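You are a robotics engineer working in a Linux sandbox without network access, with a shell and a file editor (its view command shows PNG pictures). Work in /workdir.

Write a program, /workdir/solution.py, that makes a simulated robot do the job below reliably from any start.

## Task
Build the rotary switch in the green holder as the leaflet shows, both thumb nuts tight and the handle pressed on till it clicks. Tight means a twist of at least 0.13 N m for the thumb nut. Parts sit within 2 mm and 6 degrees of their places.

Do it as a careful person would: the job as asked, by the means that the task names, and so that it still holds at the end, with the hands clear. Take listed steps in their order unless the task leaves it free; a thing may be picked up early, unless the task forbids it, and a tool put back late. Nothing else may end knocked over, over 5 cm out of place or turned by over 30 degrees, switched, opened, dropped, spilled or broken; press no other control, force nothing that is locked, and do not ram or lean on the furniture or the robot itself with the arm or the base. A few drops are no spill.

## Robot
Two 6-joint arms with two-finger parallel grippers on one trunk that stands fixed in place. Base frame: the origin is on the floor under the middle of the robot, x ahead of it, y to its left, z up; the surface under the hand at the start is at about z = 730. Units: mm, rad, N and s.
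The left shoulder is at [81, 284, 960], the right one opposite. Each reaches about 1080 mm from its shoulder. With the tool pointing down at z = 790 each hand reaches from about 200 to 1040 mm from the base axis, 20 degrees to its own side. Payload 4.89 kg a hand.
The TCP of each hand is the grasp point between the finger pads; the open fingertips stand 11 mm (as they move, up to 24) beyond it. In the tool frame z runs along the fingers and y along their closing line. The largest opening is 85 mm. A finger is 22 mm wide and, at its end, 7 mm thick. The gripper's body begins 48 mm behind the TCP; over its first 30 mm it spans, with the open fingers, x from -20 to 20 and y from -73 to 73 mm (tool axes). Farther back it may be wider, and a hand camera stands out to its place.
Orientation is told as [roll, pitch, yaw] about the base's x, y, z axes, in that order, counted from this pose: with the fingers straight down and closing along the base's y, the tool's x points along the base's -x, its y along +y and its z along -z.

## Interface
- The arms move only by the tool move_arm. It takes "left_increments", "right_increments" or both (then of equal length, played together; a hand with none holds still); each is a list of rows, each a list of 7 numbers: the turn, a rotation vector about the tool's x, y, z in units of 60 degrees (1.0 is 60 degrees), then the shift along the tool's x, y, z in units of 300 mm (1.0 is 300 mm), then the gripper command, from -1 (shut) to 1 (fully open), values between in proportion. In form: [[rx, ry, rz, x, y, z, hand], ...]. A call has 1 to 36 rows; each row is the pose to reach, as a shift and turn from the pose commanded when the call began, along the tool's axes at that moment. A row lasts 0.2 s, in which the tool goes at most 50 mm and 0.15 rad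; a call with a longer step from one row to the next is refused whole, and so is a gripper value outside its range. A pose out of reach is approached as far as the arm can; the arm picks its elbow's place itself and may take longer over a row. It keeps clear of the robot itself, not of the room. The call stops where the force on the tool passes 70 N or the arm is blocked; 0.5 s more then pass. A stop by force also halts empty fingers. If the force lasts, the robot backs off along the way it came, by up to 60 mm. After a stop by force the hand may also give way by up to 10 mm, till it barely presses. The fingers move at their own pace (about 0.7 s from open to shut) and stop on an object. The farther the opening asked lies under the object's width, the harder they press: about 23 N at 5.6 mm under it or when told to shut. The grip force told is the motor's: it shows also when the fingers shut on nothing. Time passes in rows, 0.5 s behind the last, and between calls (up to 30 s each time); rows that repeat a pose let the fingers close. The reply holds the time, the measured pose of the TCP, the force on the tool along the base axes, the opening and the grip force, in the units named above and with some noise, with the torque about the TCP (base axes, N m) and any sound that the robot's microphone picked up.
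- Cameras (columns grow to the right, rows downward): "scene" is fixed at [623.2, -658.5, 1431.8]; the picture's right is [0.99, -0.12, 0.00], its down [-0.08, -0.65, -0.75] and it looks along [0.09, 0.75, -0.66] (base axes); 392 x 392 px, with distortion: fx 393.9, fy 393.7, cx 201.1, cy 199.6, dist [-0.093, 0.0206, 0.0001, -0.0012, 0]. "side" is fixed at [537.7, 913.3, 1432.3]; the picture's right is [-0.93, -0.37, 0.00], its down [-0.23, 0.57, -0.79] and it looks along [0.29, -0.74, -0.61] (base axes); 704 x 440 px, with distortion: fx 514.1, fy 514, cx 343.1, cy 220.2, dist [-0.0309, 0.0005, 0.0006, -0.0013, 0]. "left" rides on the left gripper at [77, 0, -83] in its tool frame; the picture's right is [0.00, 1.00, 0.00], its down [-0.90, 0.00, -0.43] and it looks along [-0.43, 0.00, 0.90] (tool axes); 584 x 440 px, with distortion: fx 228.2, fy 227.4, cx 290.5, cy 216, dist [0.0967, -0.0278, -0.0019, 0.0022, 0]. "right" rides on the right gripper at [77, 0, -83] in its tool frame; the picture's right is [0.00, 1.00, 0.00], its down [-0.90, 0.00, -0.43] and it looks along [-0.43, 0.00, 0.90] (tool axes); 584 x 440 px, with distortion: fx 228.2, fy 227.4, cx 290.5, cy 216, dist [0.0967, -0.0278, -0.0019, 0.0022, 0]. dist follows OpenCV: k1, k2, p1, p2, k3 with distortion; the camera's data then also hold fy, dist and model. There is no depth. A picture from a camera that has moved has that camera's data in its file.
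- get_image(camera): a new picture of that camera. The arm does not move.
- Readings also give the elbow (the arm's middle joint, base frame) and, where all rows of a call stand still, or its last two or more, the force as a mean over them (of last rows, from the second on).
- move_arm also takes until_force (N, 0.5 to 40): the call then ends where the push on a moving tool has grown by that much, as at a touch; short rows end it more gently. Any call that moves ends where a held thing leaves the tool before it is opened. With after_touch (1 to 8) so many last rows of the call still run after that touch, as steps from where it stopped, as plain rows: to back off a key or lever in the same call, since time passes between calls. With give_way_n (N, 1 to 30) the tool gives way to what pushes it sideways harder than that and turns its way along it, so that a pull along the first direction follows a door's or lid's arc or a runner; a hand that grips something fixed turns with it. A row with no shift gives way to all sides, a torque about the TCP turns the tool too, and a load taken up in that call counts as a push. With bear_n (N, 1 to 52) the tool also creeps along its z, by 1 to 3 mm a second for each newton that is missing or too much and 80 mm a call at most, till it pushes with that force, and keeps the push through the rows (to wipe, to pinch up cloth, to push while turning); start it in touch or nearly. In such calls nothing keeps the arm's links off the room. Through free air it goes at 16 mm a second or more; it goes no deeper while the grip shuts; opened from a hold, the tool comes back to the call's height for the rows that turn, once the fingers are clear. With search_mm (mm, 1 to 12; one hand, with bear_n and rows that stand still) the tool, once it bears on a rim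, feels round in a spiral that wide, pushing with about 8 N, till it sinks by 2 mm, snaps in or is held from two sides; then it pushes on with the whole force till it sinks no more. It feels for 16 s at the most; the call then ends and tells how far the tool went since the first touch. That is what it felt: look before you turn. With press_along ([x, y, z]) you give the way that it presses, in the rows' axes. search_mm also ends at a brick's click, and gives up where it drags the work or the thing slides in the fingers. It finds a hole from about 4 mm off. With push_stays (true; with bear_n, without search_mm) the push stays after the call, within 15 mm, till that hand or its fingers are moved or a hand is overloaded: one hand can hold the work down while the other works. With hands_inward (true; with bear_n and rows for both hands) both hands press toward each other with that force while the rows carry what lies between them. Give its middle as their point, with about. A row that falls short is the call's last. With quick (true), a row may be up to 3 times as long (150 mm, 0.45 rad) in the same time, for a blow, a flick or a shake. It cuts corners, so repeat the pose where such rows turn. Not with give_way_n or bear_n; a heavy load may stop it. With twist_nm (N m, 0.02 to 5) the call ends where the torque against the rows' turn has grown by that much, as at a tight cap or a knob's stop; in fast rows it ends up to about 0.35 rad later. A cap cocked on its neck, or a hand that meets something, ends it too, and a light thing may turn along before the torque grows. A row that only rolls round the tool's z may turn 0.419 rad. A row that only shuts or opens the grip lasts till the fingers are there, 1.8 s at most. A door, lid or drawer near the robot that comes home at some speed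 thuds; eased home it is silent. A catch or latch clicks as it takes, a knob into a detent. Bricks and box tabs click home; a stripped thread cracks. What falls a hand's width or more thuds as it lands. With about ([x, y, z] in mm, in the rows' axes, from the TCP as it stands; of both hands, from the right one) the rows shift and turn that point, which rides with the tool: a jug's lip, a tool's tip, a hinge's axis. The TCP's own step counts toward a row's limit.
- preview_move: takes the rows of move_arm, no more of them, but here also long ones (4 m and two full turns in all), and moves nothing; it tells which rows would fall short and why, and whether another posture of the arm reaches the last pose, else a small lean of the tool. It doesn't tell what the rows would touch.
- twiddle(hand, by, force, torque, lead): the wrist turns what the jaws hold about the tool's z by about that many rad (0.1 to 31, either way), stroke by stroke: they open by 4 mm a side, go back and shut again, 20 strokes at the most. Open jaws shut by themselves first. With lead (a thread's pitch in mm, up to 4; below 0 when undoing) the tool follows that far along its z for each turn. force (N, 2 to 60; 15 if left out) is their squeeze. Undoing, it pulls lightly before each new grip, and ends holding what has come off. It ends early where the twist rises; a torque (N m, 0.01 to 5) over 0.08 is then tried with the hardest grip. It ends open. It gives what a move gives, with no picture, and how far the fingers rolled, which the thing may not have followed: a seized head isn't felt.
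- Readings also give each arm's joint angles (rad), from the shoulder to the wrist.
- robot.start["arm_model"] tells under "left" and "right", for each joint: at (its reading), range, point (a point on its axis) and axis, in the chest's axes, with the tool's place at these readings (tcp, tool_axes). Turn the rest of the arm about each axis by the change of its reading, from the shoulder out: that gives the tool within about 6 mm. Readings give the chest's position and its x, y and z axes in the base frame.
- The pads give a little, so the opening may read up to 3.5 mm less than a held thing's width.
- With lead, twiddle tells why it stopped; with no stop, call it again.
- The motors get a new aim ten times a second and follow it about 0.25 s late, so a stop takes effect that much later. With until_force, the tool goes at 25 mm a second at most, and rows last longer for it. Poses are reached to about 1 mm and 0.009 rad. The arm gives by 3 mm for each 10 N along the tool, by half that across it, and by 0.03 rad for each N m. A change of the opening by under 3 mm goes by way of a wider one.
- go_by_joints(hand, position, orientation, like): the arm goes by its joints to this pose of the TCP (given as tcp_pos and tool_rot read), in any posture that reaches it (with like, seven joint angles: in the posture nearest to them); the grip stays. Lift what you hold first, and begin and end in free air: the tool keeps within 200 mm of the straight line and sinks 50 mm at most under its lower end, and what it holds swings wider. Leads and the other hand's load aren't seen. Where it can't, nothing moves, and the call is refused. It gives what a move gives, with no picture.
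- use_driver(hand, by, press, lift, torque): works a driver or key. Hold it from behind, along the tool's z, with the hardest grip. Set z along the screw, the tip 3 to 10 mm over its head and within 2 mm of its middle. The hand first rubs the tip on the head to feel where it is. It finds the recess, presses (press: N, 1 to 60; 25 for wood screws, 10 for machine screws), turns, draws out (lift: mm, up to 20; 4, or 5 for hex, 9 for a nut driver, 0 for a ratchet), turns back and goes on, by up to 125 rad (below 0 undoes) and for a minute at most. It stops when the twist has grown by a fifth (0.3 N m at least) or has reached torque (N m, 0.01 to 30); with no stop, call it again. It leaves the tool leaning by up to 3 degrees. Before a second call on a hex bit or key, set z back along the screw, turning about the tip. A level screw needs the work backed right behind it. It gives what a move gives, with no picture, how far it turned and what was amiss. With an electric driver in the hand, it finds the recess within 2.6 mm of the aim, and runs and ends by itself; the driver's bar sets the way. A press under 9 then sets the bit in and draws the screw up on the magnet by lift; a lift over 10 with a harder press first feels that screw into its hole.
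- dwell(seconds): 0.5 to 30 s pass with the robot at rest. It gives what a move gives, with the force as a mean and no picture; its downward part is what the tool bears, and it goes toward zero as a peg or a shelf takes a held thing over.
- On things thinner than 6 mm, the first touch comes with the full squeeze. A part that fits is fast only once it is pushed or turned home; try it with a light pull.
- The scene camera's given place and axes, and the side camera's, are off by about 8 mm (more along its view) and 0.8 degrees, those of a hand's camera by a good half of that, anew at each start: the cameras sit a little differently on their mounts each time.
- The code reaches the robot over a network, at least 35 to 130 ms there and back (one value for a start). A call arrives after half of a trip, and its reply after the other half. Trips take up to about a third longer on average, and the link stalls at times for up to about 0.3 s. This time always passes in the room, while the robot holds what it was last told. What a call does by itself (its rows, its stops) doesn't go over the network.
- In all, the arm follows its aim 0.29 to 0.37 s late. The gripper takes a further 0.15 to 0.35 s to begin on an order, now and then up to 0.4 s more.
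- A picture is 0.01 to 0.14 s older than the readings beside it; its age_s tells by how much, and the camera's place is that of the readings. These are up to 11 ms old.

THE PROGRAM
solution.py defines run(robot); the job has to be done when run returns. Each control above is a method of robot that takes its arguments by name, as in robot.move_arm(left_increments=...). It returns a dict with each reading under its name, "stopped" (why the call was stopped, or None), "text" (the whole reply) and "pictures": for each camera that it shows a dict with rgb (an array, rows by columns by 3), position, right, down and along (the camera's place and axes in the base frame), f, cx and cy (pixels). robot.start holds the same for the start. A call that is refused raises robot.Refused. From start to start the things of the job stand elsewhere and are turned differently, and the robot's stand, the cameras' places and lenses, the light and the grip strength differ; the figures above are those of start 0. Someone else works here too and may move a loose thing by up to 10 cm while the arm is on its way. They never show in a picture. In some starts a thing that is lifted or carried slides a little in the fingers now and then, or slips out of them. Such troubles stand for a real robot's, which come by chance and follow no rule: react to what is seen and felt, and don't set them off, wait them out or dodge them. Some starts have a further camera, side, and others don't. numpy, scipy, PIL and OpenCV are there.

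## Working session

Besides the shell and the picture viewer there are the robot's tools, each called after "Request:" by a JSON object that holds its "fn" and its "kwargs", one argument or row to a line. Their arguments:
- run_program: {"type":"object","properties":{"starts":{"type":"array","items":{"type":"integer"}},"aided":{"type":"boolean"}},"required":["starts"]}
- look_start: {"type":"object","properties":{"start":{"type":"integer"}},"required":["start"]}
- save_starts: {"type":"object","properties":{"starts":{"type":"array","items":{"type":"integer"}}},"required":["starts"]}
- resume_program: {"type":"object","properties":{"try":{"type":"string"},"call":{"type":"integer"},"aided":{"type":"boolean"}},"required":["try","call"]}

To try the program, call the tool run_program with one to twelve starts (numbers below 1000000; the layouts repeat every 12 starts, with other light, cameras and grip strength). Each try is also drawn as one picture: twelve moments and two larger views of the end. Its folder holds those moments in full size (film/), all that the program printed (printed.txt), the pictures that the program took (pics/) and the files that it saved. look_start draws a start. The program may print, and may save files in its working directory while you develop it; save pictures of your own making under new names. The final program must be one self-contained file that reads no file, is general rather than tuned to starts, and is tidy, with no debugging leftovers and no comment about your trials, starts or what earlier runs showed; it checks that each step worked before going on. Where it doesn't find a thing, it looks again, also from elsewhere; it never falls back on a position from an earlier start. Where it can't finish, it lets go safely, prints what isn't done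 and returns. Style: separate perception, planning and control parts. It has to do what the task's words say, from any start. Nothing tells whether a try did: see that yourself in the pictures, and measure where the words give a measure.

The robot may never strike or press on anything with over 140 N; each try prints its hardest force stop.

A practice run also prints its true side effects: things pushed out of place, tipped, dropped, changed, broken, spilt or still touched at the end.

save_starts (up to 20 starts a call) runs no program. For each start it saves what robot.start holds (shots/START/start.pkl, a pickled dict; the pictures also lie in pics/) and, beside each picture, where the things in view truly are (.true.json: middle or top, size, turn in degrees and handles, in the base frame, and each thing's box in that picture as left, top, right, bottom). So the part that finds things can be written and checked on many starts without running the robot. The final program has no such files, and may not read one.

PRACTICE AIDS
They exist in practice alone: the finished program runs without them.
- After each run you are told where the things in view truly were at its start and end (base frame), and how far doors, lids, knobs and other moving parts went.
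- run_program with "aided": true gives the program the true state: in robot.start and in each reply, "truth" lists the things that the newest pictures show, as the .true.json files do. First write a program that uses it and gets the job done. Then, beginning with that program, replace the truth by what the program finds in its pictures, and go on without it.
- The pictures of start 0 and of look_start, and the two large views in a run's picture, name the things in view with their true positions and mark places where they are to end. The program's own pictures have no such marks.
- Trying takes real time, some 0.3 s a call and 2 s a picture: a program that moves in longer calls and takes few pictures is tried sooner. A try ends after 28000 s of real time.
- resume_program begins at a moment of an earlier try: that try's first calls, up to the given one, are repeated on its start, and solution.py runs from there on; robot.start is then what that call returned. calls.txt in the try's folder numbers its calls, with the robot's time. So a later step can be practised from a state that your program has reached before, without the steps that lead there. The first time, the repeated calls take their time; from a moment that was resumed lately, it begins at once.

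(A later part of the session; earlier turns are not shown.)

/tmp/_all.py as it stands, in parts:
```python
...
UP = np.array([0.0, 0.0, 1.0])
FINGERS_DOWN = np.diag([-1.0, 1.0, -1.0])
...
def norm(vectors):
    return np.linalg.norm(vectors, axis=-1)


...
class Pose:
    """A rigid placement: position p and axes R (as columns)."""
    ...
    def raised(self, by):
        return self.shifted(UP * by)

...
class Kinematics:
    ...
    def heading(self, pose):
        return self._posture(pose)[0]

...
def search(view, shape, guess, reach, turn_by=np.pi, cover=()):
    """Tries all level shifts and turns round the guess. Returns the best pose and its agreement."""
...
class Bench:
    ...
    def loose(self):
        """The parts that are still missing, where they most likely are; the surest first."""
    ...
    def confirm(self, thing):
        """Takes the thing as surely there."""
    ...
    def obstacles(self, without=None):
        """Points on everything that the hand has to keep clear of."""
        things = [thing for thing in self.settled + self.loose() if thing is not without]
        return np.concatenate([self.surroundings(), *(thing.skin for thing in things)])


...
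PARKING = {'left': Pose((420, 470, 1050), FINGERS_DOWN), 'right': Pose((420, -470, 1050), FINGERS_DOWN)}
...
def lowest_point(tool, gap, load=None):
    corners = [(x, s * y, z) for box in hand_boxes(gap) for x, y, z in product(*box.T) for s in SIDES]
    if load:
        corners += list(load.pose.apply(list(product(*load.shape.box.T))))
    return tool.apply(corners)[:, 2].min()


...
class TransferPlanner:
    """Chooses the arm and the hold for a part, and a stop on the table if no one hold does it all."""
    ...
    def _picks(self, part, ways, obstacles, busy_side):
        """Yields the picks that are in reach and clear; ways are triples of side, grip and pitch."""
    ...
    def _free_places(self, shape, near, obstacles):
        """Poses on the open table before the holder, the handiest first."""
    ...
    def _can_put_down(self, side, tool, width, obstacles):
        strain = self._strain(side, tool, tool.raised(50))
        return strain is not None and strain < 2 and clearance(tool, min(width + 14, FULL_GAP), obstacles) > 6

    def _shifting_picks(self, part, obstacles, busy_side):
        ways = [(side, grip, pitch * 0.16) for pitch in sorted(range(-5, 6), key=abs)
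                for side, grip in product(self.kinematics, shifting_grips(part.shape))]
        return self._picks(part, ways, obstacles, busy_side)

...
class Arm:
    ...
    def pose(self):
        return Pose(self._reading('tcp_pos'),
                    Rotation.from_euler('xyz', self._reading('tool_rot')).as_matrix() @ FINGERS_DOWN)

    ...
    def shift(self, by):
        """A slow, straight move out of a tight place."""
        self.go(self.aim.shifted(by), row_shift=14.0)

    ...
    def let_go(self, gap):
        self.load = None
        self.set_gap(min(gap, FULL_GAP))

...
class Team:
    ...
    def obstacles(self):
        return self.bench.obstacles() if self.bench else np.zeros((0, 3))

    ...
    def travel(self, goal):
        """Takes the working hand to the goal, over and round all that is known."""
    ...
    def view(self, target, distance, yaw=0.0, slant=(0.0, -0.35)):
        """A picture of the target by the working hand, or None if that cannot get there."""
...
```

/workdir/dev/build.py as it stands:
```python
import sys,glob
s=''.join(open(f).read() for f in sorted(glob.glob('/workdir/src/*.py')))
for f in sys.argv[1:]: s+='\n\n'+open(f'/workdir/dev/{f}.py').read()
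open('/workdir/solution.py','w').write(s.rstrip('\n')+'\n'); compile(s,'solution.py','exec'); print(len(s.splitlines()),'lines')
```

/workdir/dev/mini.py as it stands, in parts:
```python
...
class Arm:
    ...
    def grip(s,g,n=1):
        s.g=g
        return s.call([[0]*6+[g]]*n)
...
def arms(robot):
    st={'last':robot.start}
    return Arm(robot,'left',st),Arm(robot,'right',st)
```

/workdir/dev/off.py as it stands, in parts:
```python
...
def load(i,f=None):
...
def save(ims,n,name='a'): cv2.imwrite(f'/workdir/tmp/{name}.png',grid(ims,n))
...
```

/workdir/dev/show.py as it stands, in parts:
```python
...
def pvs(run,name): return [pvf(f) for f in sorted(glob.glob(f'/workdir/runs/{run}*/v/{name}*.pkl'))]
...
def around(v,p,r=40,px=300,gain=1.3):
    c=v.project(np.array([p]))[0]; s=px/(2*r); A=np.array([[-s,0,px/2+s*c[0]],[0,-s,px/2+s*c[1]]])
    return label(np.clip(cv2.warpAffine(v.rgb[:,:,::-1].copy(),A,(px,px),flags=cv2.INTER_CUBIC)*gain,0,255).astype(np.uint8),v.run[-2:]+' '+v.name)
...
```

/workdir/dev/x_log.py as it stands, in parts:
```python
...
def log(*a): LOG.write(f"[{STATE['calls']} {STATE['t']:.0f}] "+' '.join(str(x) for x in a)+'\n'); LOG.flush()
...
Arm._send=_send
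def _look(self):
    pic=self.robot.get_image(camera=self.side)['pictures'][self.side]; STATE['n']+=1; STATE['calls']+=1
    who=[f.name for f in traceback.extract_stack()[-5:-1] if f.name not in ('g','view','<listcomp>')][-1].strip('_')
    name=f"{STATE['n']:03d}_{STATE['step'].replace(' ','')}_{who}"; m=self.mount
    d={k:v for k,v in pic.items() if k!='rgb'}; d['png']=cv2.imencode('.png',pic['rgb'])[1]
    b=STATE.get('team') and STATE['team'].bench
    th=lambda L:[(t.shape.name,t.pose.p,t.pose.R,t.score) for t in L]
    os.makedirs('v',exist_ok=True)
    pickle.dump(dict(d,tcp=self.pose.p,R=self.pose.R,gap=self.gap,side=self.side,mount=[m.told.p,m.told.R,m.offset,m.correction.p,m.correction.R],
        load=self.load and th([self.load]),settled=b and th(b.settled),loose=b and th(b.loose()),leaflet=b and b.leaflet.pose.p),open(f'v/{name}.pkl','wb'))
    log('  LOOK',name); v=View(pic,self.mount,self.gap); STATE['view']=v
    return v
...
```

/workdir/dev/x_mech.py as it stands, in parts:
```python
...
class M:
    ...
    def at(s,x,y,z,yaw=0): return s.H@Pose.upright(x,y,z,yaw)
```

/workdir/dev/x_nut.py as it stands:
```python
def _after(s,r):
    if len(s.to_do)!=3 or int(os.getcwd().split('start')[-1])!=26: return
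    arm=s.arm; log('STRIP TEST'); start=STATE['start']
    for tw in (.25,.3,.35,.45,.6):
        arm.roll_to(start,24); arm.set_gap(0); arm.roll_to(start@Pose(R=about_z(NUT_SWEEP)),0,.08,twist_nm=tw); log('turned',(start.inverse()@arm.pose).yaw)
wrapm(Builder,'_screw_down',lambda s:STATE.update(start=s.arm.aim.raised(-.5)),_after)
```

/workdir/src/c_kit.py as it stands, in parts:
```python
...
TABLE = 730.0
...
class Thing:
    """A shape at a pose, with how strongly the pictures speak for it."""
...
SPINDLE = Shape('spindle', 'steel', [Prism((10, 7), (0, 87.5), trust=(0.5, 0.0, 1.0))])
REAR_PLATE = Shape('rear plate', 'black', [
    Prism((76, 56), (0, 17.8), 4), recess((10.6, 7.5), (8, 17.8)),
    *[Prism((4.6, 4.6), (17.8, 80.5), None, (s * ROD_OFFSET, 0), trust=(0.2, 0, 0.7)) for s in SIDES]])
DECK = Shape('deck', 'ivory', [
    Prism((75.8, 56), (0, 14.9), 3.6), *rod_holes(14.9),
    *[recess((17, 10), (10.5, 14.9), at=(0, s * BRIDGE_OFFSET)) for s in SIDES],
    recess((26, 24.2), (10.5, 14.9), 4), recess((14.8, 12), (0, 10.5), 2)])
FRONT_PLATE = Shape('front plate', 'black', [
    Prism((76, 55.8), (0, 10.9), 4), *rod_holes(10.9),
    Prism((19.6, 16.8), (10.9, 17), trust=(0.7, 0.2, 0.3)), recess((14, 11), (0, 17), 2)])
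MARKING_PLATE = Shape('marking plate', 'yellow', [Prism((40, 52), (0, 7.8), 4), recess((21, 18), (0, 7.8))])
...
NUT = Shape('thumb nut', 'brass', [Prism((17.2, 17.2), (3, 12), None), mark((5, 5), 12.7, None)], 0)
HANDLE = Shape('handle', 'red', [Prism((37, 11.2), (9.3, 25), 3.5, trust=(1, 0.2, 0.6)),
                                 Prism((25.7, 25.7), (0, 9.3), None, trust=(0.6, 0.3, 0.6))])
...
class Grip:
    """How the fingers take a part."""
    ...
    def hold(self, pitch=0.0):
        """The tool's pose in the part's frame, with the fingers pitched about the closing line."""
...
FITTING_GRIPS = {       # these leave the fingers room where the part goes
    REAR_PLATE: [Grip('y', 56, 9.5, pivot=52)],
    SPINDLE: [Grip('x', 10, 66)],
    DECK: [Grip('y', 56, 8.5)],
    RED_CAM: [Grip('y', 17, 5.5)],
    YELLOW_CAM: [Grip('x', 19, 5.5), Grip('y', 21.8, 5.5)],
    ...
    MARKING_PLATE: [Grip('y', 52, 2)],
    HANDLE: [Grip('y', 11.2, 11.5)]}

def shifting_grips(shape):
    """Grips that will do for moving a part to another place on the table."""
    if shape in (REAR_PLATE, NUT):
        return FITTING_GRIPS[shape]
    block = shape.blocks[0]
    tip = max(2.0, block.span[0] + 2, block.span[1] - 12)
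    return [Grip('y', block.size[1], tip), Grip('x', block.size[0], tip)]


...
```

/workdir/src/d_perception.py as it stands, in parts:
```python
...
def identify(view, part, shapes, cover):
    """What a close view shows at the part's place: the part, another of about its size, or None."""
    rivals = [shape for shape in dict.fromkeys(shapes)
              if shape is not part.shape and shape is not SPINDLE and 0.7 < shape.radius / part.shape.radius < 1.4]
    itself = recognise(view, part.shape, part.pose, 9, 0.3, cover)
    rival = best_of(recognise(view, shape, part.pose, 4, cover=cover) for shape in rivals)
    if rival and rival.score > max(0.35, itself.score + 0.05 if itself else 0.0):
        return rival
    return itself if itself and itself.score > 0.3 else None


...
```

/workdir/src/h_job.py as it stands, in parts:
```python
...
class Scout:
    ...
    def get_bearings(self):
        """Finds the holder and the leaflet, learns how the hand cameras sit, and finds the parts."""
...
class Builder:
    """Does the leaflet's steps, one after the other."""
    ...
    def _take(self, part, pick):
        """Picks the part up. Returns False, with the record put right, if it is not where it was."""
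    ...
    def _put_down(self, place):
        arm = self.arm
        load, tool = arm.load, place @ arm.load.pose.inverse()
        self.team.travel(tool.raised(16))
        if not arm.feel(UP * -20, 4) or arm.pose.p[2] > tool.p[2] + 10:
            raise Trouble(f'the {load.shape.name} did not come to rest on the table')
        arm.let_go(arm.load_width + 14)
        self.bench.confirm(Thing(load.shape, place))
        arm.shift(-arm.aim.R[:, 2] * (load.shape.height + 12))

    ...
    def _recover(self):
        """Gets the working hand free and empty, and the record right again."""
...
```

```bash
cd /workdir; python - <<'E'
import re
def sub(f,a,b):
    s=open(f).read(); assert a in s,(f,a); open(f,'w').write(s.replace(a,b))
sub('src/c_kit.py',"Grip('y', 11.2, 11.5)","Grip('y', 13.0, 11.5)")
sub('src/c_kit.py',"if shape in (REAR_PLATE, NUT):\n        return FITTING_GRIPS[shape]\n","if shape in (REAR_PLATE, NUT):\n        return FITTING_GRIPS[shape]\n    if shape is HANDLE:\n        return [*FITTING_GRIPS[shape], Grip('x', 37.5, 13)]\n")
sub('src/d_perception.py',"part.pose, 9, 0.3, cover","part.pose, 4.5, 0.3, cover")
sub('src/h_job.py',"UP * -20, 4","UP * -25, 4")
E
cat > dev/x_drop.py <<'E'
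START=int(os.getcwd().split('start')[-1])
_build=Builder.build
def build(s):
    if START<100: return _build(s)
    rng=np.random.default_rng(START)
    s.scout.get_bearings()
    P=s.planner=TransferPlanner({side: arm.kinematics for side, arm in s.team.arms.items()}, s.bench)
    B=s.bench; parts=[p for p in B.loose() if p.shape not in (DECK,REAR_PLATE,FRONT_PLATE)]
    parts.sort(key=lambda p:(p.shape is SPINDLE,p.shape is MARKING_PLATE,p.pose.p[1]))
    robot=s.arm.robot; dropped=[]; known=[]
    for n,part in enumerate(parts):
      try:
        STATE['step']=f'drop{n}'
        obs=B.obstacles(part)
        picks=list(P._picks(part,[(sd,FITTING_GRIPS[SPINDLE][0],p) for sd in PARKING for p in (.7,.5,.3,0,-.3,-.5,-.7)],obs,s.arm.side) if part.shape is SPINDLE else P._shifting_picks(part,obs,s.arm.side))
        picks=[p for p in picks if p.side==s.arm.side] or picks
        if not picks: continue
        big=max(abs(p.pitch) for p in picks); picks=[p for p in picks if abs(p.pitch)>big-.2]
        pick=picks[rng.integers(len(picks))]
        if not s._take(part,pick): continue
        arm=s.arm; load=arm.load; obs=B.obstacles(); goal=None
        p2=-np.sign(pick.pitch or 1)*rng.choice([.3,.6,.75]); h=rng.choice([8,30,30,90]) if part.shape is not SPINDLE else 20
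        for place in P._free_places(part.shape,part.pose,obs):
            tool=place@pick.grip.hold(p2)
            tool=tool.raised(TABLE+h-lowest_point(tool,arm.load_width,load))
            if P._can_put_down(arm.side,tool,arm.load_width,obs): goal=tool; break
        if goal is None: s._recover(); continue
        s.team.travel(goal); at=goal@load.pose
        log(' DROP',part.shape.name,pick.grip.along,'turned',round(np.degrees(np.arccos(at.R[2,2]))),'from',h,at.p)
        arm.let_go(arm.load_width+8); arm.shift(UP*20)
        mid=np.array([*at.p[:2],TABLE]); hd=arm.kinematics.heading(Pose(mid,FINGERS_DOWN)); T={}
        _gi=robot.get_image
        def shots(tag,mid,dist,yaws):
            for y in yaws:
                STATE['step']=f'drop{n}{tag}'
                v=s.team.view(mid,dist,hd+y)
                for t in STATE.get('truth') or []:
                    if part.shape.name in t['name'] and not any(norm(np.array(t['centre'][:2])-k)<6 for k in known+[q.pose.p[:2] for q in B.loose()]): T[tuple(t['centre'])]=t
        shots('far',mid,220,(-1.2,1.2))
        if not T: log(' LANDED unknown'); continue
        t=min(T.values(),key=lambda t:norm(np.array(t['centre'])-mid)); c=np.array([*t['centre'][:2],TABLE])
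        log(' LANDED',t,'off',c-mid); known.append(c[:2])
        B.confirm(Thing(part.shape,Pose(c))) if part.shape is not SPINDLE else None
        shots('near',c+UP*5,150,(-2.1,0,2.1))
        dropped.append((n,part.shape.name,t)); pickle.dump(dropped,open('drops.pkl','wb'))
      except Trouble as e:
        log('TROUBLE',e); s._recover()
Builder.build=build
E
python - <<'E'
f='/workdir/dev/x_log.py'; s=open(f).read()
s=s.replace("pic=self.robot.get_image(camera=self.side)['pictures'][self.side];","rep=self.robot.get_image(camera=self.side); pic=rep['pictures'][self.side]; STATE['truth']=rep.get('truth');")
s=s.replace("load=self.load and","truth=STATE['truth'],load=self.load and")
open(f,'w').write(s)
f='/workdir/dev/x_nut.py'; s=open(f).read().replace('!=26','!=40'); open(f,'w').write(s)
E
grep -n "truth" dev/x_collect.py dev/x_common.py dev/x_mech.py dev/e*.py | head; cd dev; python build.py x_log x_nut x_drop
```

```text
1838 lines
```

```bash
cd /workdir/dev; python - <<'E'
f='/workdir/dev/x_log.py'; s=open(f).read()
s=s.replace("STATE['truth']=rep.get('truth');","STATE['truth']=flat(rep.get('truth'));")
s=s.replace("def _look(self):","""def flat(t):
    if isinstance(t,dict): return [t] if 'name' in t else [x for v in t.values() for x in flat(v)]
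    return [x for v in t for x in flat(v)] if isinstance(t,(list,tuple)) else []
def _look(self):""")
open(f,'w').write(s)
E
python build.py x_log x_nut x_drop
```

```text
1841 lines
```

Request:
{"fn": "run_program", "kwargs": {
  "starts": [40,38,42,110,113,114,115,119],
  "aided": true
}}

```text
start 40: the simulator could not run this start; take another

start 38: the program ran to its end; ended at 478 s after 170 calls; force stops 0; side effects: none; picture: runs/018_start38/film.png
truly, at the start (base frame, mm): rear plate middle [706.0, 354.0, 771.0], turned 150.0 degrees; flat spindle middle [755.0, -80.0, 778.0], turned -90.0 degrees; contact deck middle [573.0, 352.0, 737.0], turned 46.0 degrees; red cam middle [670.0, 199.0, 735.0], turned 89.0 degrees; contact bridge middle [563.0, -116.0, 735.0], turned -67.0 degrees; contact bridge middle [349.0, -163.0, 735.0], turned -50.0 degrees; contact deck middle [755.0, 41.0, 737.0], turned 13.0 degrees; yellow cam middle [583.0, -354.0, 735.0], turned 126.0 degrees; contact bridge middle [866.0, -223.0, 735.0], turned 52.0 degrees; contact bridge middle [595.0, -100.0, 735.0], turned 151.0 degrees; contact deck middle [831.0, 441.0, 737.0], turned 80.0 degrees; blue cam middle [537.0, -190.0, 735.0], turned 43.0 degrees; contact bridge middle [384.0, -251.0, 735.0], turned 59.0 degrees; contact bridge middle [537.0, -35.0, 735.0], turned -147.0 degrees; front plate middle [743.0, 202.0, 738.0], turned 161.0 degrees; marking plate middle [540.0, 67.0, 734.0], turned -75.0 degrees
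truly, at the end (base frame, mm): rear plate middle [640.0, 55.0, 781.0], turned 90.0 degrees; flat spindle middle [641.0, 55.0, 789.0], turned -90.0 degrees; contact deck middle [573.0, 352.0, 737.0], turned 46.0 degrees; red cam middle [640.0, 55.0, 774.0], turned -90.0 degrees; contact bridge middle [563.0, -116.0, 735.0], turned -67.0 degrees; contact bridge middle [349.0, -163.0, 735.0], turned -50.0 degrees; contact deck middle [640.0, 56.0, 765.0], turned -90.0 degrees; yellow cam middle [583.0, -354.0, 735.0], turned 126.0 degrees; contact bridge middle [866.0, -223.0, 735.0], turned 52.0 degrees; contact bridge middle [595.0, -100.0, 735.0], turned 151.0 degrees; contact deck middle [831.0, 441.0, 737.0], turned 80.0 degrees; blue cam middle [537.0, -190.0, 735.0], turned 43.0 degrees; contact bridge middle [384.0, -251.0, 735.0], turned 59.0 degrees; contact bridge middle [537.0, -35.0, 735.0], turned -147.0 degrees; front plate middle [743.0, 202.0, 738.0], turned 161.0 degrees; marking plate middle [540.0, 67.0, 734.0], turned -75.0 degrees
red cam: the red cam left the fingers
Giving up: . Not done: red cam, bridge 1, bridge 2, deck 2, yellow cam, bridge 3, bridge 4, deck 3, blue cam, bridge 5, bridge 6, front plate, thumb nut 1, thumb nut 2, marking plate, handle.

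start 42: the simulator could not run this start; take another

start 110: the program ran to its end; ended at 918 s after 310 calls; force stops 0; side effects: none; picture: runs/018_start110/film.png
truly, at the start (base frame, mm): rear plate middle [706.0, 354.0, 771.0], turned 150.0 degrees; flat spindle middle [755.0, -80.0, 778.0], turned -90.0 degrees; contact deck middle [573.0, 352.0, 737.0], turned 46.0 degrees; red cam middle [670.0, 199.0, 735.0], turned 89.0 degrees; contact bridge middle [563.0, -116.0, 735.0], turned -67.0 degrees; contact bridge middle [349.0, -163.0, 735.0], turned -50.0 degrees; contact deck middle [755.0, 41.0, 737.0], turned 13.0 degrees; yellow cam middle [583.0, -354.0, 735.0], turned 126.0 degrees; contact bridge middle [866.0, -223.0, 735.0], turned 52.0 degrees; contact bridge middle [595.0, -100.0, 735.0], turned 151.0 degrees; contact deck middle [831.0, 441.0, 737.0], turned 80.0 degrees; blue cam middle [537.0, -190.0, 735.0], turned 43.0 degrees; contact bridge middle [384.0, -251.0, 735.0], turned 59.0 degrees; contact bridge middle [537.0, -35.0, 735.0], turned -147.0 degrees; front plate middle [743.0, 202.0, 738.0], turned 161.0 degrees; marking plate middle [540.0, 67.0, 734.0], turned -75.0 degrees
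truly, at the end (base frame, mm): rear plate middle [706.0, 354.0, 771.0], turned 150.0 degrees; flat spindle middle [561.0, 55.0, 744.0], turned 90.0 degrees; contact deck middle [573.0, 352.0, 737.0], turned 46.0 degrees; red cam middle [632.0, 141.0, 735.0], turned -122.0 degrees; contact bridge middle [564.0, -116.0, 735.0], turned -72.0 degrees; contact bridge middle [450.0, -81.0, 735.0], turned -90.0 degrees; contact deck middle [755.0, 41.0, 737.0], turned 13.0 degrees; yellow cam middle [449.0, -221.0, 735.0], turned 3.0 degrees; contact bridge middle [571.0, 79.0, 735.0], turned -86.0 degrees; contact bridge middle [654.0, -177.0, 734.0], turned 54.0 degrees; contact deck middle [831.0, 441.0, 737.0], turned 80.0 degrees; blue cam middle [545.0, -114.0, 735.0], turned -76.0 degrees; contact bridge middle [449.0, -197.0, 735.0], turned -7.0 degrees; contact bridge middle [569.0, -90.0, 735.0], turned 89.0 degrees; front plate middle [743.0, 202.0, 738.0], turned 161.0 degrees; marking plate middle [445.0, 74.0, 734.0], turned -126.0 degrees

start 113: the program ran to its end; ended at 891 s after 334 calls; force stops 0; side effects: none; picture: runs/018_start113/film.png
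truly, at the start (base frame, mm): rear plate middle [636.0, -32.0, 771.0], turned -46.0 degrees; flat spindle middle [855.0, -130.0, 778.0], turned -90.0 degrees; contact deck middle [620.0, 97.0, 737.0], turned 4.0 degrees; red cam middle [858.0, -66.0, 735.0], turned 66.0 degrees; contact bridge middle [722.0, -317.0, 735.0], turned -166.0 degrees; contact bridge middle [708.0, -427.0, 735.0], turned 100.0 degrees; contact deck middle [805.0, 187.0, 737.0], turned 67.0 degrees; yellow cam middle [748.0, -150.0, 735.0], turned 18.0 degrees; contact bridge middle [726.0, -240.0, 735.0], turned 71.0 degrees; contact bridge middle [506.0, -214.0, 735.0], turned -103.0 degrees; contact deck middle [858.0, 356.0, 737.0], turned -148.0 degrees; blue cam middle [848.0, 34.0, 735.0], turned 77.0 degrees; contact bridge middle [656.0, -161.0, 735.0], turned 26.0 degrees; contact bridge middle [682.0, -126.0, 735.0], turned 167.0 degrees; front plate middle [580.0, 378.0, 738.0], turned -79.0 degrees; marking plate middle [624.0, 247.0, 734.0], turned -28.0 degrees
truly, at the end (base frame, mm): rear plate middle [636.0, -32.0, 771.0], turned -46.0 degrees; flat spindle middle [635.0, -235.0, 733.0], turned -91.0 degrees; contact deck middle [620.0, 97.0, 737.0], turned 4.0 degrees; red cam middle [593.0, 25.0, 735.0], turned -74.0 degrees; contact bridge middle [627.0, -211.0, 734.0], turned 87.0 degrees; contact bridge middle [708.0, -427.0, 735.0], turned 100.0 degrees; contact deck middle [805.0, 187.0, 737.0], turned 67.0 degrees; yellow cam middle [582.0, -160.0, 735.0], turned -69.0 degrees; contact bridge middle [610.0, -197.0, 735.0], turned 90.0 degrees; contact bridge middle [628.0, -126.0, 735.0], turned 37.0 degrees; contact deck middle [858.0, 356.0, 737.0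], turned -148.0 degrees; blue cam middle [749.0, 481.0, 740.0], turned 92.0 degrees; contact bridge middle [646.0, -158.0, 735.0], turned 35.0 degrees; contact bridge middle [597.0, -94.0, 736.0], turned 84.0 degrees; front plate middle [580.0, 378.0, 738.0], turned -79.0 degrees; marking plate middle [829.0, 262.0, 734.0], turned -28.0 degrees

start 114: the program ran to its end; ended at 977 s after 352 calls; force stops 0; side effects: none; picture: runs/018_start114/film.png
truly, at the start (base frame, mm): rear plate middle [613.0, -81.0, 771.0], turned 60.0 degrees; flat spindle middle [755.0, -80.0, 778.0], turned -90.0 degrees; contact deck middle [491.0, 236.0, 737.0], turned 12.0 degrees; red cam middle [543.0, -32.0, 735.0], turned -179.0 degrees; contact bridge middle [712.0, 153.0, 735.0], turned 75.0 degrees; contact bridge middle [706.0, 183.0, 735.0], turned 8.0 degrees; contact deck middle [606.0, 332.0, 737.0], turned -80.0 degrees; yellow cam middle [378.0, -48.0, 735.0], turned 61.0 degrees; contact bridge middle [905.0, -179.0, 735.0], turned -95.0 degrees; contact bridge middle [780.0, 17.0, 735.0], turned 36.0 degrees; contact deck middle [751.0, 398.0, 737.0], turned -10.0 degrees; blue cam middle [611.0, 184.0, 735.0], turned -7.0 degrees; contact bridge middle [736.0, -142.0, 735.0], turned -171.0 degrees; contact bridge middle [800.0, -181.0, 735.0], turned -64.0 degrees; front plate middle [428.0, 136.0, 738.0], turned 30.0 degrees; marking plate middle [719.0, 261.0, 734.0], turned 92.0 degrees
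truly, at the end (base frame, mm): rear plate middle [613.0, -81.0, 771.0], turned 60.0 degrees; flat spindle middle [561.0, 74.0, 744.0], turned 90.0 degrees; contact deck middle [491.0, 236.0, 737.0], turned 12.0 degrees; red cam middle [452.0, 141.0, 749.0], turned 74.0 degrees; contact bridge middle [530.0, 132.0, 735.0], turned -89.0 degrees; contact bridge middle [472.0, 77.0, 734.0], turned -163.0 degrees; contact deck middle [606.0, 332.0, 737.0], turned -80.0 degrees; yellow cam middle [449.0, -21.0, 735.0], turned 82.0 degrees; contact bridge middle [571.0, -224.0, 735.0], turned -89.0 degrees; contact bridge middle [480.0, 35.0, 735.0], turned 90.0 degrees; contact deck middle [751.0, 398.0, 737.0], turned -10.0 degrees; blue cam middle [410.0, 206.0, 735.0], turned -94.0 degrees; contact bridge middle [576.0, -163.0, 735.0], turned -88.0 degrees; contact bridge middle [464.0, -247.0, 734.0], turned 56.0 degrees; front plate middle [428.0, 136.0, 738.0], turned 30.0 degrees; marking plate middle [420.0, 35.0, 742.0], turned -90.0 degrees

start 115: the program ran to its end; ended at 618 s after 218 calls; force stops 0; side effects: none; picture: runs/018_start115/film.png
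truly, at the start (base frame, mm): rear plate middle [670.0, 134.0, 771.0], turned -41.0 degrees; flat spindle middle [905.0, -130.0, 778.0], turned -90.0 degrees; contact deck middle [593.0, 270.0, 737.0], turned -60.0 degrees; red cam middle [653.0, -15.0, 735.0], turned -4.0 degrees; contact bridge middle [808.0, -113.0, 735.0], turned -157.0 degrees; contact bridge middle [707.0, -59.0, 735.0], turned 165.0 degrees; contact deck middle [821.0, 270.0, 737.0], turned -53.0 degrees; yellow cam middle [783.0, -374.0, 735.0], turned -95.0 degrees; contact bridge middle [675.0, -167.0, 735.0], turned 12.0 degrees; contact bridge middle [858.0, -80.0, 735.0], turned 46.0 degrees; contact deck middle [1048.0, 318.0, 737.0], turned 43.0 degrees; blue cam middle [690.0, 44.0, 735.0], turned 144.0 degrees; contact bridge middle [814.0, -152.0, 735.0], turned -48.0 degrees; contact bridge middle [880.0, 17.0, 735.0], turned 46.0 degrees; front plate middle [777.0, 160.0, 738.0], turned 84.0 degrees; marking plate middle [933.0, 239.0, 734.0], turned -101.0 degrees
truly, at the end (base frame, mm): rear plate middle [670.0, 134.0, 771.0], turned -41.0 degrees; flat spindle middle [905.0, -130.0, 778.0], turned -90.0 degrees; contact deck middle [593.0, 270.0, 737.0], turned -60.0 degrees; red cam middle [653.0, -15.0, 735.0], turned -4.0 degrees; contact bridge middle [633.0, 25.0, 735.0], turned -88.0 degrees; contact bridge middle [599.0, -96.0, 735.0], turned -91.0 degrees; contact deck middle [821.0, 270.0, 737.0], turned -53.0 degrees; yellow cam middle [692.0, -195.0, 735.0], turned -85.0 degrees; contact bridge middle [700.0, -175.0, 734.0], turned -160.0 degrees; contact bridge middle [611.0, -37.0, 734.0], turned 91.0 degrees; contact deck middle [1048.0, 318.0, 737.0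], turned 43.0 degrees; blue cam middle [690.0, 44.0, 735.0], turned 144.0 degrees; contact bridge middle [701.0, -122.0, 738.0], turned 2.0 degrees; contact bridge middle [880.0, 17.0, 735.0], turned 46.0 degrees; front plate middle [777.0, 160.0, 738.0], turned 84.0 degrees; marking plate middle [933.0, 239.0, 734.0], turned -101.0 degrees
Giving up: the right hand did not get through (it fell short). Not done: rear plate, spindle, deck 1, red cam, bridge 1, bridge 2, deck 2, yellow cam, bridge 3, bridge 4, deck 3, blue cam, bridge 5, bridge 6, front plate, thumb nut 1, thumb nut 2, marking plate, handle.

start 119: the program ran to its end; ended at 984 s after 358 calls; force stops 0; side effects: none; picture: runs/018_start119/film.png
truly, at the start (base frame, mm): rear plate middle [620.0, 74.0, 771.0], turned 92.0 degrees; flat spindle middle [905.0, -130.0, 778.0], turned -90.0 degrees; contact deck middle [619.0, 270.0, 737.0], turned -19.0 degrees; red cam middle [908.0, -195.0, 735.0], turned -133.0 degrees; contact bridge middle [687.0, -258.0, 735.0], turned 86.0 degrees; contact bridge middle [917.0, -332.0, 735.0], turned 126.0 degrees; contact deck middle [755.0, 184.0, 737.0], turned 57.0 degrees; yellow cam middle [779.0, -425.0, 735.0], turned 93.0 degrees; contact bridge middle [756.0, -206.0, 735.0], turned -177.0 degrees; contact bridge middle [824.0, -100.0, 735.0], turned 65.0 degrees; contact deck middle [972.0, 306.0, 737.0], turned -101.0 degrees; blue cam middle [647.0, -237.0, 735.0], turned -17.0 degrees; contact bridge middle [699.0, -60.0, 735.0], turned 167.0 degrees; contact bridge middle [873.0, -27.0, 735.0], turned -112.0 degrees; front plate middle [909.0, 95.0, 738.0], turned -68.0 degrees; marking plate middle [915.0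, 210.0, 734.0], turned 123.0 degrees
truly, at the end (base frame, mm): rear plate middle [620.0, 74.0, 771.0], turned 92.0 degrees; flat spindle middle [680.0, 180.0, 733.0], turned 180.0 degrees; contact deck middle [619.0, 270.0, 737.0], turned -19.0 degrees; red cam middle [702.0, 73.0, 735.0], turned -70.0 degrees; contact bridge middle [591.0, -155.0, 734.0], turned -92.0 degrees; contact bridge middle [666.0, 28.0, 734.0], turned 6.0 degrees; contact deck middle [755.0, 184.0, 737.0], turned 57.0 degrees; yellow cam middle [693.0, -227.0, 735.0], turned -91.0 degrees; contact bridge middle [601.0, -93.0, 738.0], turned 90.0 degrees; contact bridge middle [702.0, 96.0, 735.0], turned -91.0 degrees; contact deck middle [972.0, 306.0, 737.0], turned -101.0 degrees; blue cam middle [662.0, -253.0, 735.0], turned -96.0 degrees; contact bridge middle [701.0, -65.0, 738.0], turned -90.0 degrees; contact bridge middle [614.0, -10.0, 734.0], turned 140.0 degrees; front plate middle [909.0, 95.0, 738.0], turned -68.0 degrees; marking plate middle [618.0, 186.0, 734.0], turned -97.0 degrees
```

```bash
cd /workdir; grep -B7 -A3 RECOVER runs/018_start38/log.txt | sed -E 's/ +/ /g' | cut -c1-200; for s in 110 113 114 115 119; do echo == $s; grep -E "DROP|LANDED|TROUBLE" runs/018_start$s/log.txt | sed -E "s/^\[[0-9 ]*\] +//; s/ +/ /g; s/'(size|box|foot_top_z)': \[[^]]*\],?//g; s/'name': '[a-z ]*',//; s/['{}]//g; s/\.0//g" | paste -sd' ' | sed 's/DROP/\n/g' | cut -c1-190; done
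```

```text
[133 349] LOOK 040_redcam_fit
[133 349] HELD red cam [ 0.16 -0. 0. ] [0. 0.58 0. ] 0.6 as is 0.59 seat moved [0. 0. 0.] [0. 0. 0.]
[134 350] l _slide_in/feel 3 {'until_force': 6} p [640.3 52. 867.2] F [-0.2 -0.1 -0.1] T [-0.02 0.02 0.01] gap 16.6 27.1 
[135 351] l _slide_in/settle 1 p [639.9 52.7 866.7] F [-0.3 -0.2 1.2] T [0.01 0.01 0. ] gap 16.6 27.6 
[136 352] l _slide_in/settle 1 p [639.9 52.5 866.5] F [-0.3 0.7 -0.4] T [0. 0.01 0.02] gap 16.6 26.8 
[136 352] over [-0.12 0.27 66.01]
[137 356] l _slide_in/feel 4 {'until_force': 6} p [640.5 50.8 807.8] F [-1.9 -0.7 -0.1] T [-0.02 0.06 -0.02] gap 7.3 26.9 stopped in row 3 (left hand): force
[137 356] RECOVER Trouble('the red cam left the fingers')
[138 357] l let_go/set_gap 1 p [641.3 51.6 808.9] F [0.2 0.4 0.2] T [-0.01 0.02 0. ] gap 14.9 0.0 
[139 359] l _recover/shift 5 p [641.7 51.2 839.3] F [0.4 0.6 0.7] T [ 0.02 0. -0.02] gap 14.9 0.1 
[140 362] l view/travel 12 p [651.9 0.7 877. ] F [0. 0.5 0.5] T [0.01 0.02 0. ] gap 85.3 0.0 
== 110

 yellow cam x turned 89 from 30 [ 450.1 -201.63 774.6 ] LANDED  centre: [449, -221, 735],  yaw: 3, tilt: 0,  off [ -1.1 -19.37 0. ] 
 bridge x turned 80 from 30 [ 450.1 -182.36 771.69] LANDED  centre: [449, -197, 735],  yaw: -7, tilt: 180,  off [ -1.1 -14.64 0. ] 
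 thumb nut y turned 54 from 8 [470.1 1.98 743.18] LANDED unknown 
 bridge y turned 80 from 90 [570.13 171.42 832. ] LANDED  centre: [571, 79, 735],  yaw: -86, tilt: 0,  off [ 0.87 -92.42 0. ] 
 blue cam y turned 71 from 30 [ 550.13 -169.17 770.19] LANDED  centre: [545, -114, 735],  yaw: -76, tilt: 180,  off [-5.13 55.17 0. ] 
 handle y turned 63 from 90 [ 5709 -207.78 836.49] LANDED unknown 
 bridge y turned 71 from 30 [ 450.1 -100.53 769.13] LANDED  centre: [450, -81, 735],  yaw: -90, tilt: 0,  off [-0.1 19.53 0. ] 
 bridge y turned 63 from 90 [ 570.1 -179.63 827. ] LANDED  centre: [564, -116, 735],  yaw: -72, tilt: 0,  off [-6.1 63.63 0. ] 
 bridge y turned 80 from 30 [570.13 -48.22 771.81] LANDED  centre: [569, -90, 735],  yaw: 89, tilt: 180,  off [ -1.13 -41.78 0. ] 
 red cam x turned 71 from 90 [585.63 154.85 828.67] LANDED  centre: [632, 141, 735],  yaw: -122, tilt: 180,  off [ 46.37 -13.85 0. ] 
 marking plate x turned 80 from 30 [4744 54.88 785.62] LANDED  centre: [445, 74, 734],  yaw: -126, tilt: 0,  off [-294 19.12 0. ] 
 spindle x turned 72 from 20 [606.24 54.79 753.32] LANDED  centre: [561, 55, 744],  yaw: 90, tilt: 104,  off [-45.24 0.21 0. ]
== 113

 handle y turned 80 from 8 [ 670.66 -189.31 756.2 ] LANDED unknown 
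 bridge x turned 63 from 30 [ 685.22 -214.65 764.59] LANDED  centre: [627, -211, 734],  yaw: 87, tilt: 90,  off [-58.22 3.65 0. ] 
 thumb nut y turned 89 from 30 [610.66 -97.52 773.84] LANDED unknown 
 bridge y turned 80 from 90 [610.66 -97.6 832.41] LANDED  centre: [646, -158, 735],  yaw: 35, tilt: 0,  off [ 35.34 -60.4 0. ] 
 bridge x turned 54 from 8 [ 624.24 -114.65 741.63] LANDED  centre: [628, -126, 735],  yaw: 37, tilt: 0,  off [ 3.76 -11.35 0. ] 
 yellow cam y turned 54 from 30 [ 570.63 -108.73 767.67] LANDED  centre: [582, -160, 735],  yaw: -69, tilt: 180,  off [ 11.37 -51.27 0. ] 
 bridge x turned 63 from 30 [556.4 -94.63 765.43] LANDED  centre: [597, -94, 736],  yaw: 84, tilt: 57,  off [40.6 0.63 0. ] 
 thumb nut y turned 71 from 30 [570.63 9.75 768.7 ] LANDED unknown 
 red cam x turned 54 from 8 [583.53 25.35 744.85] LANDED  centre: [593, 25, 735],  yaw: -74, tilt: 0,  off [ 9.47 -0.35 0. ] 
 blue cam y turned 54 from 90 [670.65 198.35 828.7 ] LANDED  centre: [749, 481, 740],  yaw: 92, tilt: 90,  off [ 78.35 282.65 0. ] 
 marking plate x turned 63 from 90 [6669 205.35 843.17] LANDED  centre: [829, 262, 734],  yaw: -28, tilt: 0,  off [162.91 56.65 0. ] 
 spindle x turned 83 from 20 [ 590.27 -234.59 754.77] LANDED  centre: [635, -235, 733],  yaw: -91, tilt: 90,  off [44.73 -0.41 0. ]
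== 114

 bridge x turned 80 from 90 [ 586.62 -205.22 831.81] LANDED  centre: [464, -247, 734],  yaw: 56, tilt: 90,  off [-122.62 -41.78 0. ] 
 bridge y turned 54 from 30 [ 570.29 -191.61 766.34] LANDED  centre: [571, -224, 735],  yaw: -89, tilt: 180,  off [ 0.71 -32.39 0. ] 
 thumb nut y turned 80 from 90 [ 570.3 -180.8 831.9] LANDED unknown 
 bridge x turned 80 from 30 [ 587.28 -165.22 771.13] LANDED  centre: [576, -163, 735],  yaw: -88, tilt: 180,  off [-11.28 2.22 0. ] 
 yellow cam x turned 80 from 30 [414.36 -25.23 772.26] LANDED  centre: [449, -21, 735],  yaw: 82, tilt: 180,  off [34.64 4.23 0. ] 
 red cam y turned 63 from 90 [450.29 49.86 830.49] LANDED  centre: [452, 141, 749],  yaw: 74, tilt: 90,  off [ 1.71 91.14 0. ] 
 bridge x turned 63 from 30 [435.52 34.77 7655] LANDED  centre: [480, 35, 735],  yaw: 90, tilt: 0,  off [44.48 0.23 0. ] 
 thumb nut y turned 54 from 8 [530.29 1081 743.18] LANDED unknown 
 bridge y turned 80 from 30 [530.29 111.46 772.16] LANDED  centre: [530, 132, 735],  yaw: -89, tilt: 0,  off [-0.29 20.54 0. ] 
 handle x turned 54 from 30 [3884 34.77 770.3 ] LANDED unknown 
 bridge x turned 80 from 30 [434.94 74.77 771.67] LANDED  centre: [472, 77, 734],  yaw: -163, tilt: 90,  off [376 2.23 0. ] 
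 blue cam y turned 63 from 8 [410.29 189.82 747.61] LANDED  centre: [410, 206, 735],  yaw: -94, tilt: 0,  off [-0.29 16.18 0. ] 
 marking plate x turned 80 from 8 [406.35 34.78 763.58] LANDED  centre: [420, 35, 742],  yaw: -90, tilt: 19,  off [13.65 0.22 0. ] 
 spindle x turned 63 from 20 [6014 74.79 753.12] LANDED  centre: [561, 74, 744],  yaw: 90, tilt: 105,  off [-404 -0.79 0. ]
== 115

 yellow cam x turned 80 from 8 [ 703.12 -1958 749.76] LANDED  centre: [692, -195, 735],  yaw: -85, tilt: 0,  off [-11.12 08 0. ] 
 handle y turned 63 from 30 [599.72 -91.51 776.49] LANDED unknown 
 thumb nut y turned 80 from 8 [ 719.72 -150.42 750.4 ] LANDED unknown 
 thumb nut y turned 54 from 8 [ 599.72 -141.26 743.18] LANDED unknown 
 bridge x turned 80 from 90 [ 716.74 -1358 831.74] LANDED  centre: [700, -175, 734],  yaw: -160, tilt: 90,  off [-16.74 -39.92 0. ] 
 bridge y turned 71 from 8 [ 699.72 -130.51 746.89] LANDED  centre: [701, -122, 738],  yaw: 2, tilt: 90,  off [1.28 8.51 0. ] 
 bridge x turned 80 from 8 [602.89 24.92 748.78] LANDED  centre: [633, 25, 735],  yaw: -88, tilt: 0,  off [30.11 08 0. ] 
 bridge x turned 71 from 8 [5839 -358 7479] LANDED  centre: [611, -37, 734],  yaw: 91, tilt: 90,  off [27.91 -1.92 0. ] TROUBLE the right hand did not get through (it fell short)
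== 119

 yellow cam y turned 80 from 30 [ 700.38 -211.32 772.15] LANDED  centre: [693, -227, 735],  yaw: -91, tilt: 0,  off [ -7.38 -15.68 0. ] 
 bridge x turned 80 from 90 [696.75 4.59 831.43] LANDED  centre: [666, 28, 734],  yaw: 6, tilt: 90,  off [-30.75 23.41 0. ] 
 bridge y turned 54 from 30 [ 600.39 -168.65 766.34] LANDED  centre: [591, -155, 734],  yaw: -92, tilt: 90,  off [-9.39 13.65 0. ] 
 blue cam x turned 63 from 8 [ 655.41 -255.41 746.89] LANDED  centre: [662, -253, 735],  yaw: -96, tilt: 0,  off [6.59 2.41 0. ] 
 handle y turned 80 from 8 [ 600.38 -241.78 756.23] LANDED unknown 
 bridge y turned 71 from 30 [600.39 -79.53 768.71] LANDED  centre: [601, -93, 738],  yaw: 90, tilt: 90,  off [ 0.61 -13.47 0. ] 
 red cam y turned 89 from 8 [700.39 100.81 751.91] LANDED  centre: [702, 73, 735],  yaw: -70, tilt: 180,  off [ 1.61 -27.81 0. ] 
 thumb nut y turned 71 from 90 [600.39 -19.61 829.17] LANDED unknown 
 thumb nut y turned 63 from 30 [600.39 -21.1 766.3 ] LANDED unknown 
 bridge y turned 89 from 30 [700.39 140.61 774.58] LANDED  centre: [702, 96, 735],  yaw: -91, tilt: 0,  off [ 1.61 -44.61 0. ] 
 bridge y turned 71 from 30 [700.38 -90.52 7695] LANDED  centre: [701, -65, 738],  yaw: -90, tilt: 90,  off [ 0.62 25.52 0. ] 
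 bridge x turned 54 from 8 [612.99 -15.41 741.75] LANDED  centre: [614, -10, 734],  yaw: 140, tilt: 90,  off [11 5.41 0. ] 
 marking plate x turned 63 from 8 [596.24 184.59 761.17] LANDED  centre: [618, 186, 734],  yaw: -97, tilt: 0,  off [21.76 1.41 0. ] 
 spindle x turned 72 from 20 [680.4 220.87 753.32] LANDED  centre: [680, 180, 733],  yaw: 180, tilt: 90,  off [ -0.4 -40.87 0. ]
```

```bash
cd /workdir/dev; cat > drops.py <<'E'
from show import *
def drops():
    for d in sorted(glob.glob('/workdir/runs/018_start1*')):
        run=os.path.basename(d)
        for n,name,t in pickle.load(open(d+'/drops.pkl','rb')):
            yield run,n,name,t,pvs(run,f'*_drop{n}near'),pvs(run,f'*_drop{n}far')
if __name__=='__main__':
    ims=[]
    for run,n,name,t,near,far in drops():
        if name=='bridge' and t['tilt']>0:
            for v in near[:3]: 
                v.name=f"{n} t{t['tilt']} h{t['foot_top_z'][1]-730:.0f}"; ims.append(around(v,np.array(t['centre']),22,150,1.5))
            ims+=[np.zeros_like(ims[0])]*(3-len(near[:3]))
    save(ims,9)
E
python drops.py
```

```text
(no output)
```

View /workdir/tmp/a.png

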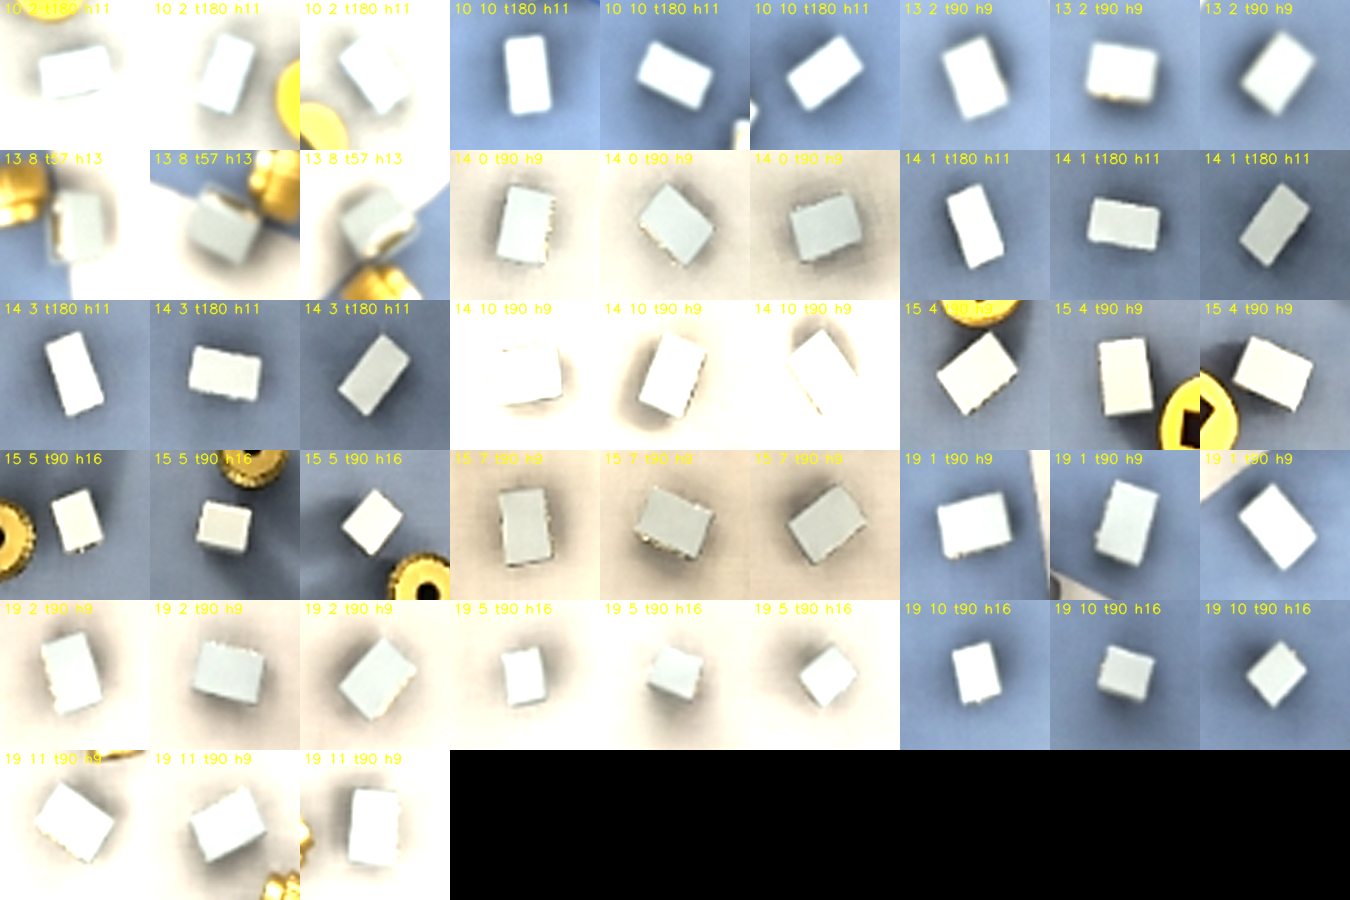

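```bash
cd /workdir/dev; cat > t_tmp.py <<'E'
from drops import *
import re
ims=[]
for d in sorted(glob.glob('/workdir/runs/018_start1*')):
    run=os.path.basename(d); L=open(d+'/log.txt').read().split('\n')
    for i,l in enumerate(L):
        if ' DROP ' in l and ('nut' in l or 'handle' in l):
            p=np.array([float(x) for x in re.search(r'\[([^\]]*)\]$',l).group(1).split()]); p[2]=737
            name=next(x for x in L[i:] if 'LOOK' in x).split()[-1]; v=pv(run,name); v.name=v.name[4:10]
            ims.append(around(v,p,75,300,1.0))
save(ims,5)
E
python t_tmp.py
```

```text
(no output)
```

View /workdir/tmp/a.png

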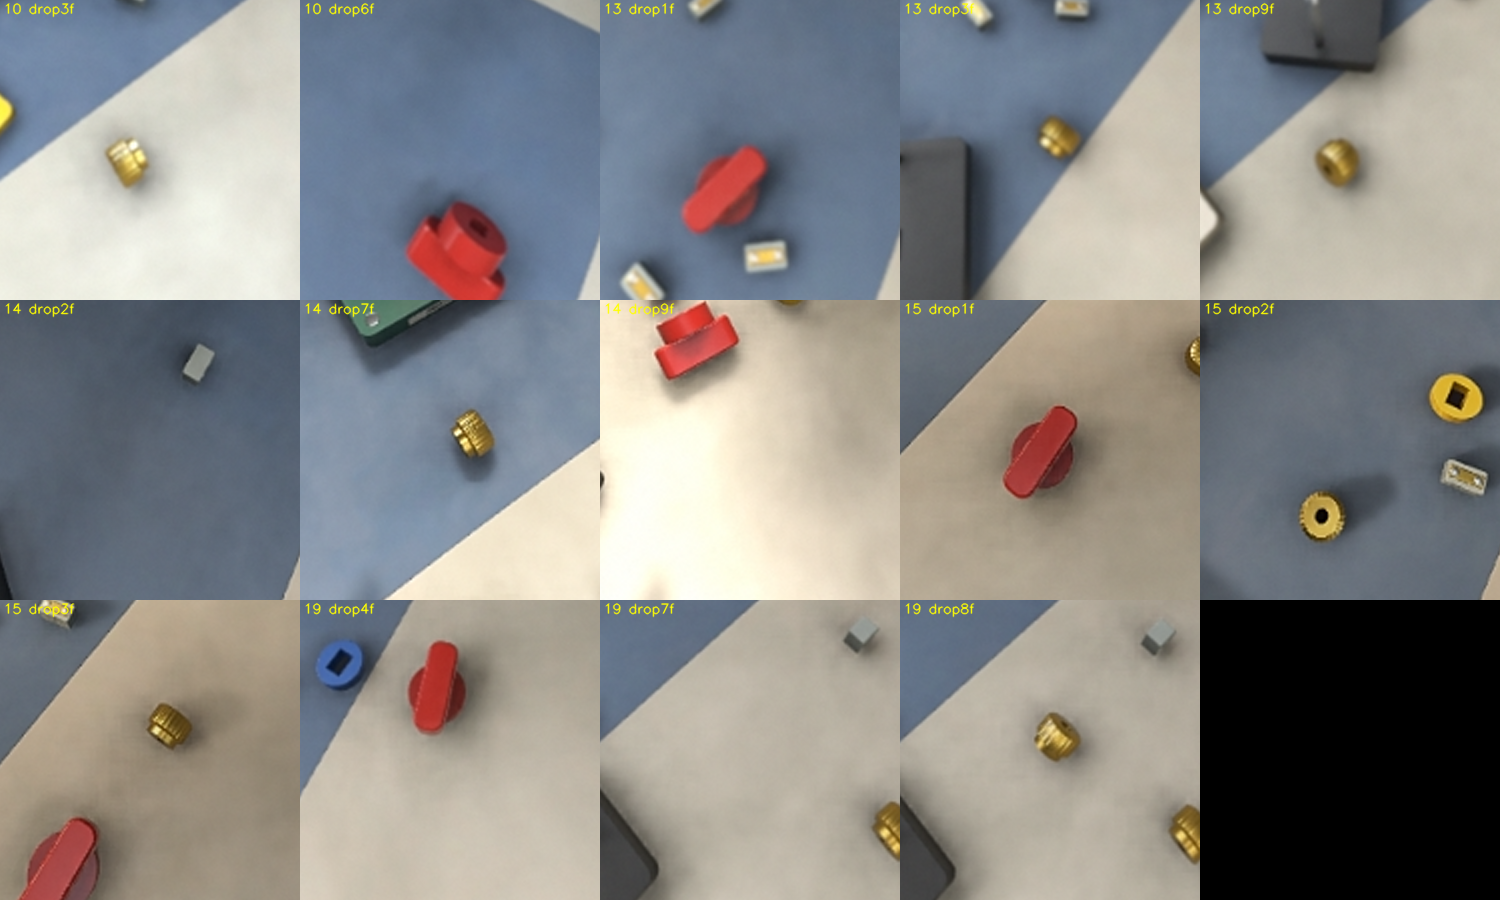

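```bash
cd /workdir/dev; cat > t_tmp.py <<'E'
from drops import *
ims=[]
D=[d for d in drops() if 'cam' in d[2]]
for run,n,name,t,near,far in sorted(D,key=lambda d:(d[3]['tilt'],d[2])):
    for v in near[:2]:
        v.name=f"{n} t{t['tilt']}"; ims.append(around(v,np.array(t['centre']),26,190,1.0))
save(ims,8)
E
python t_tmp.py
```

```text
(no output)
```

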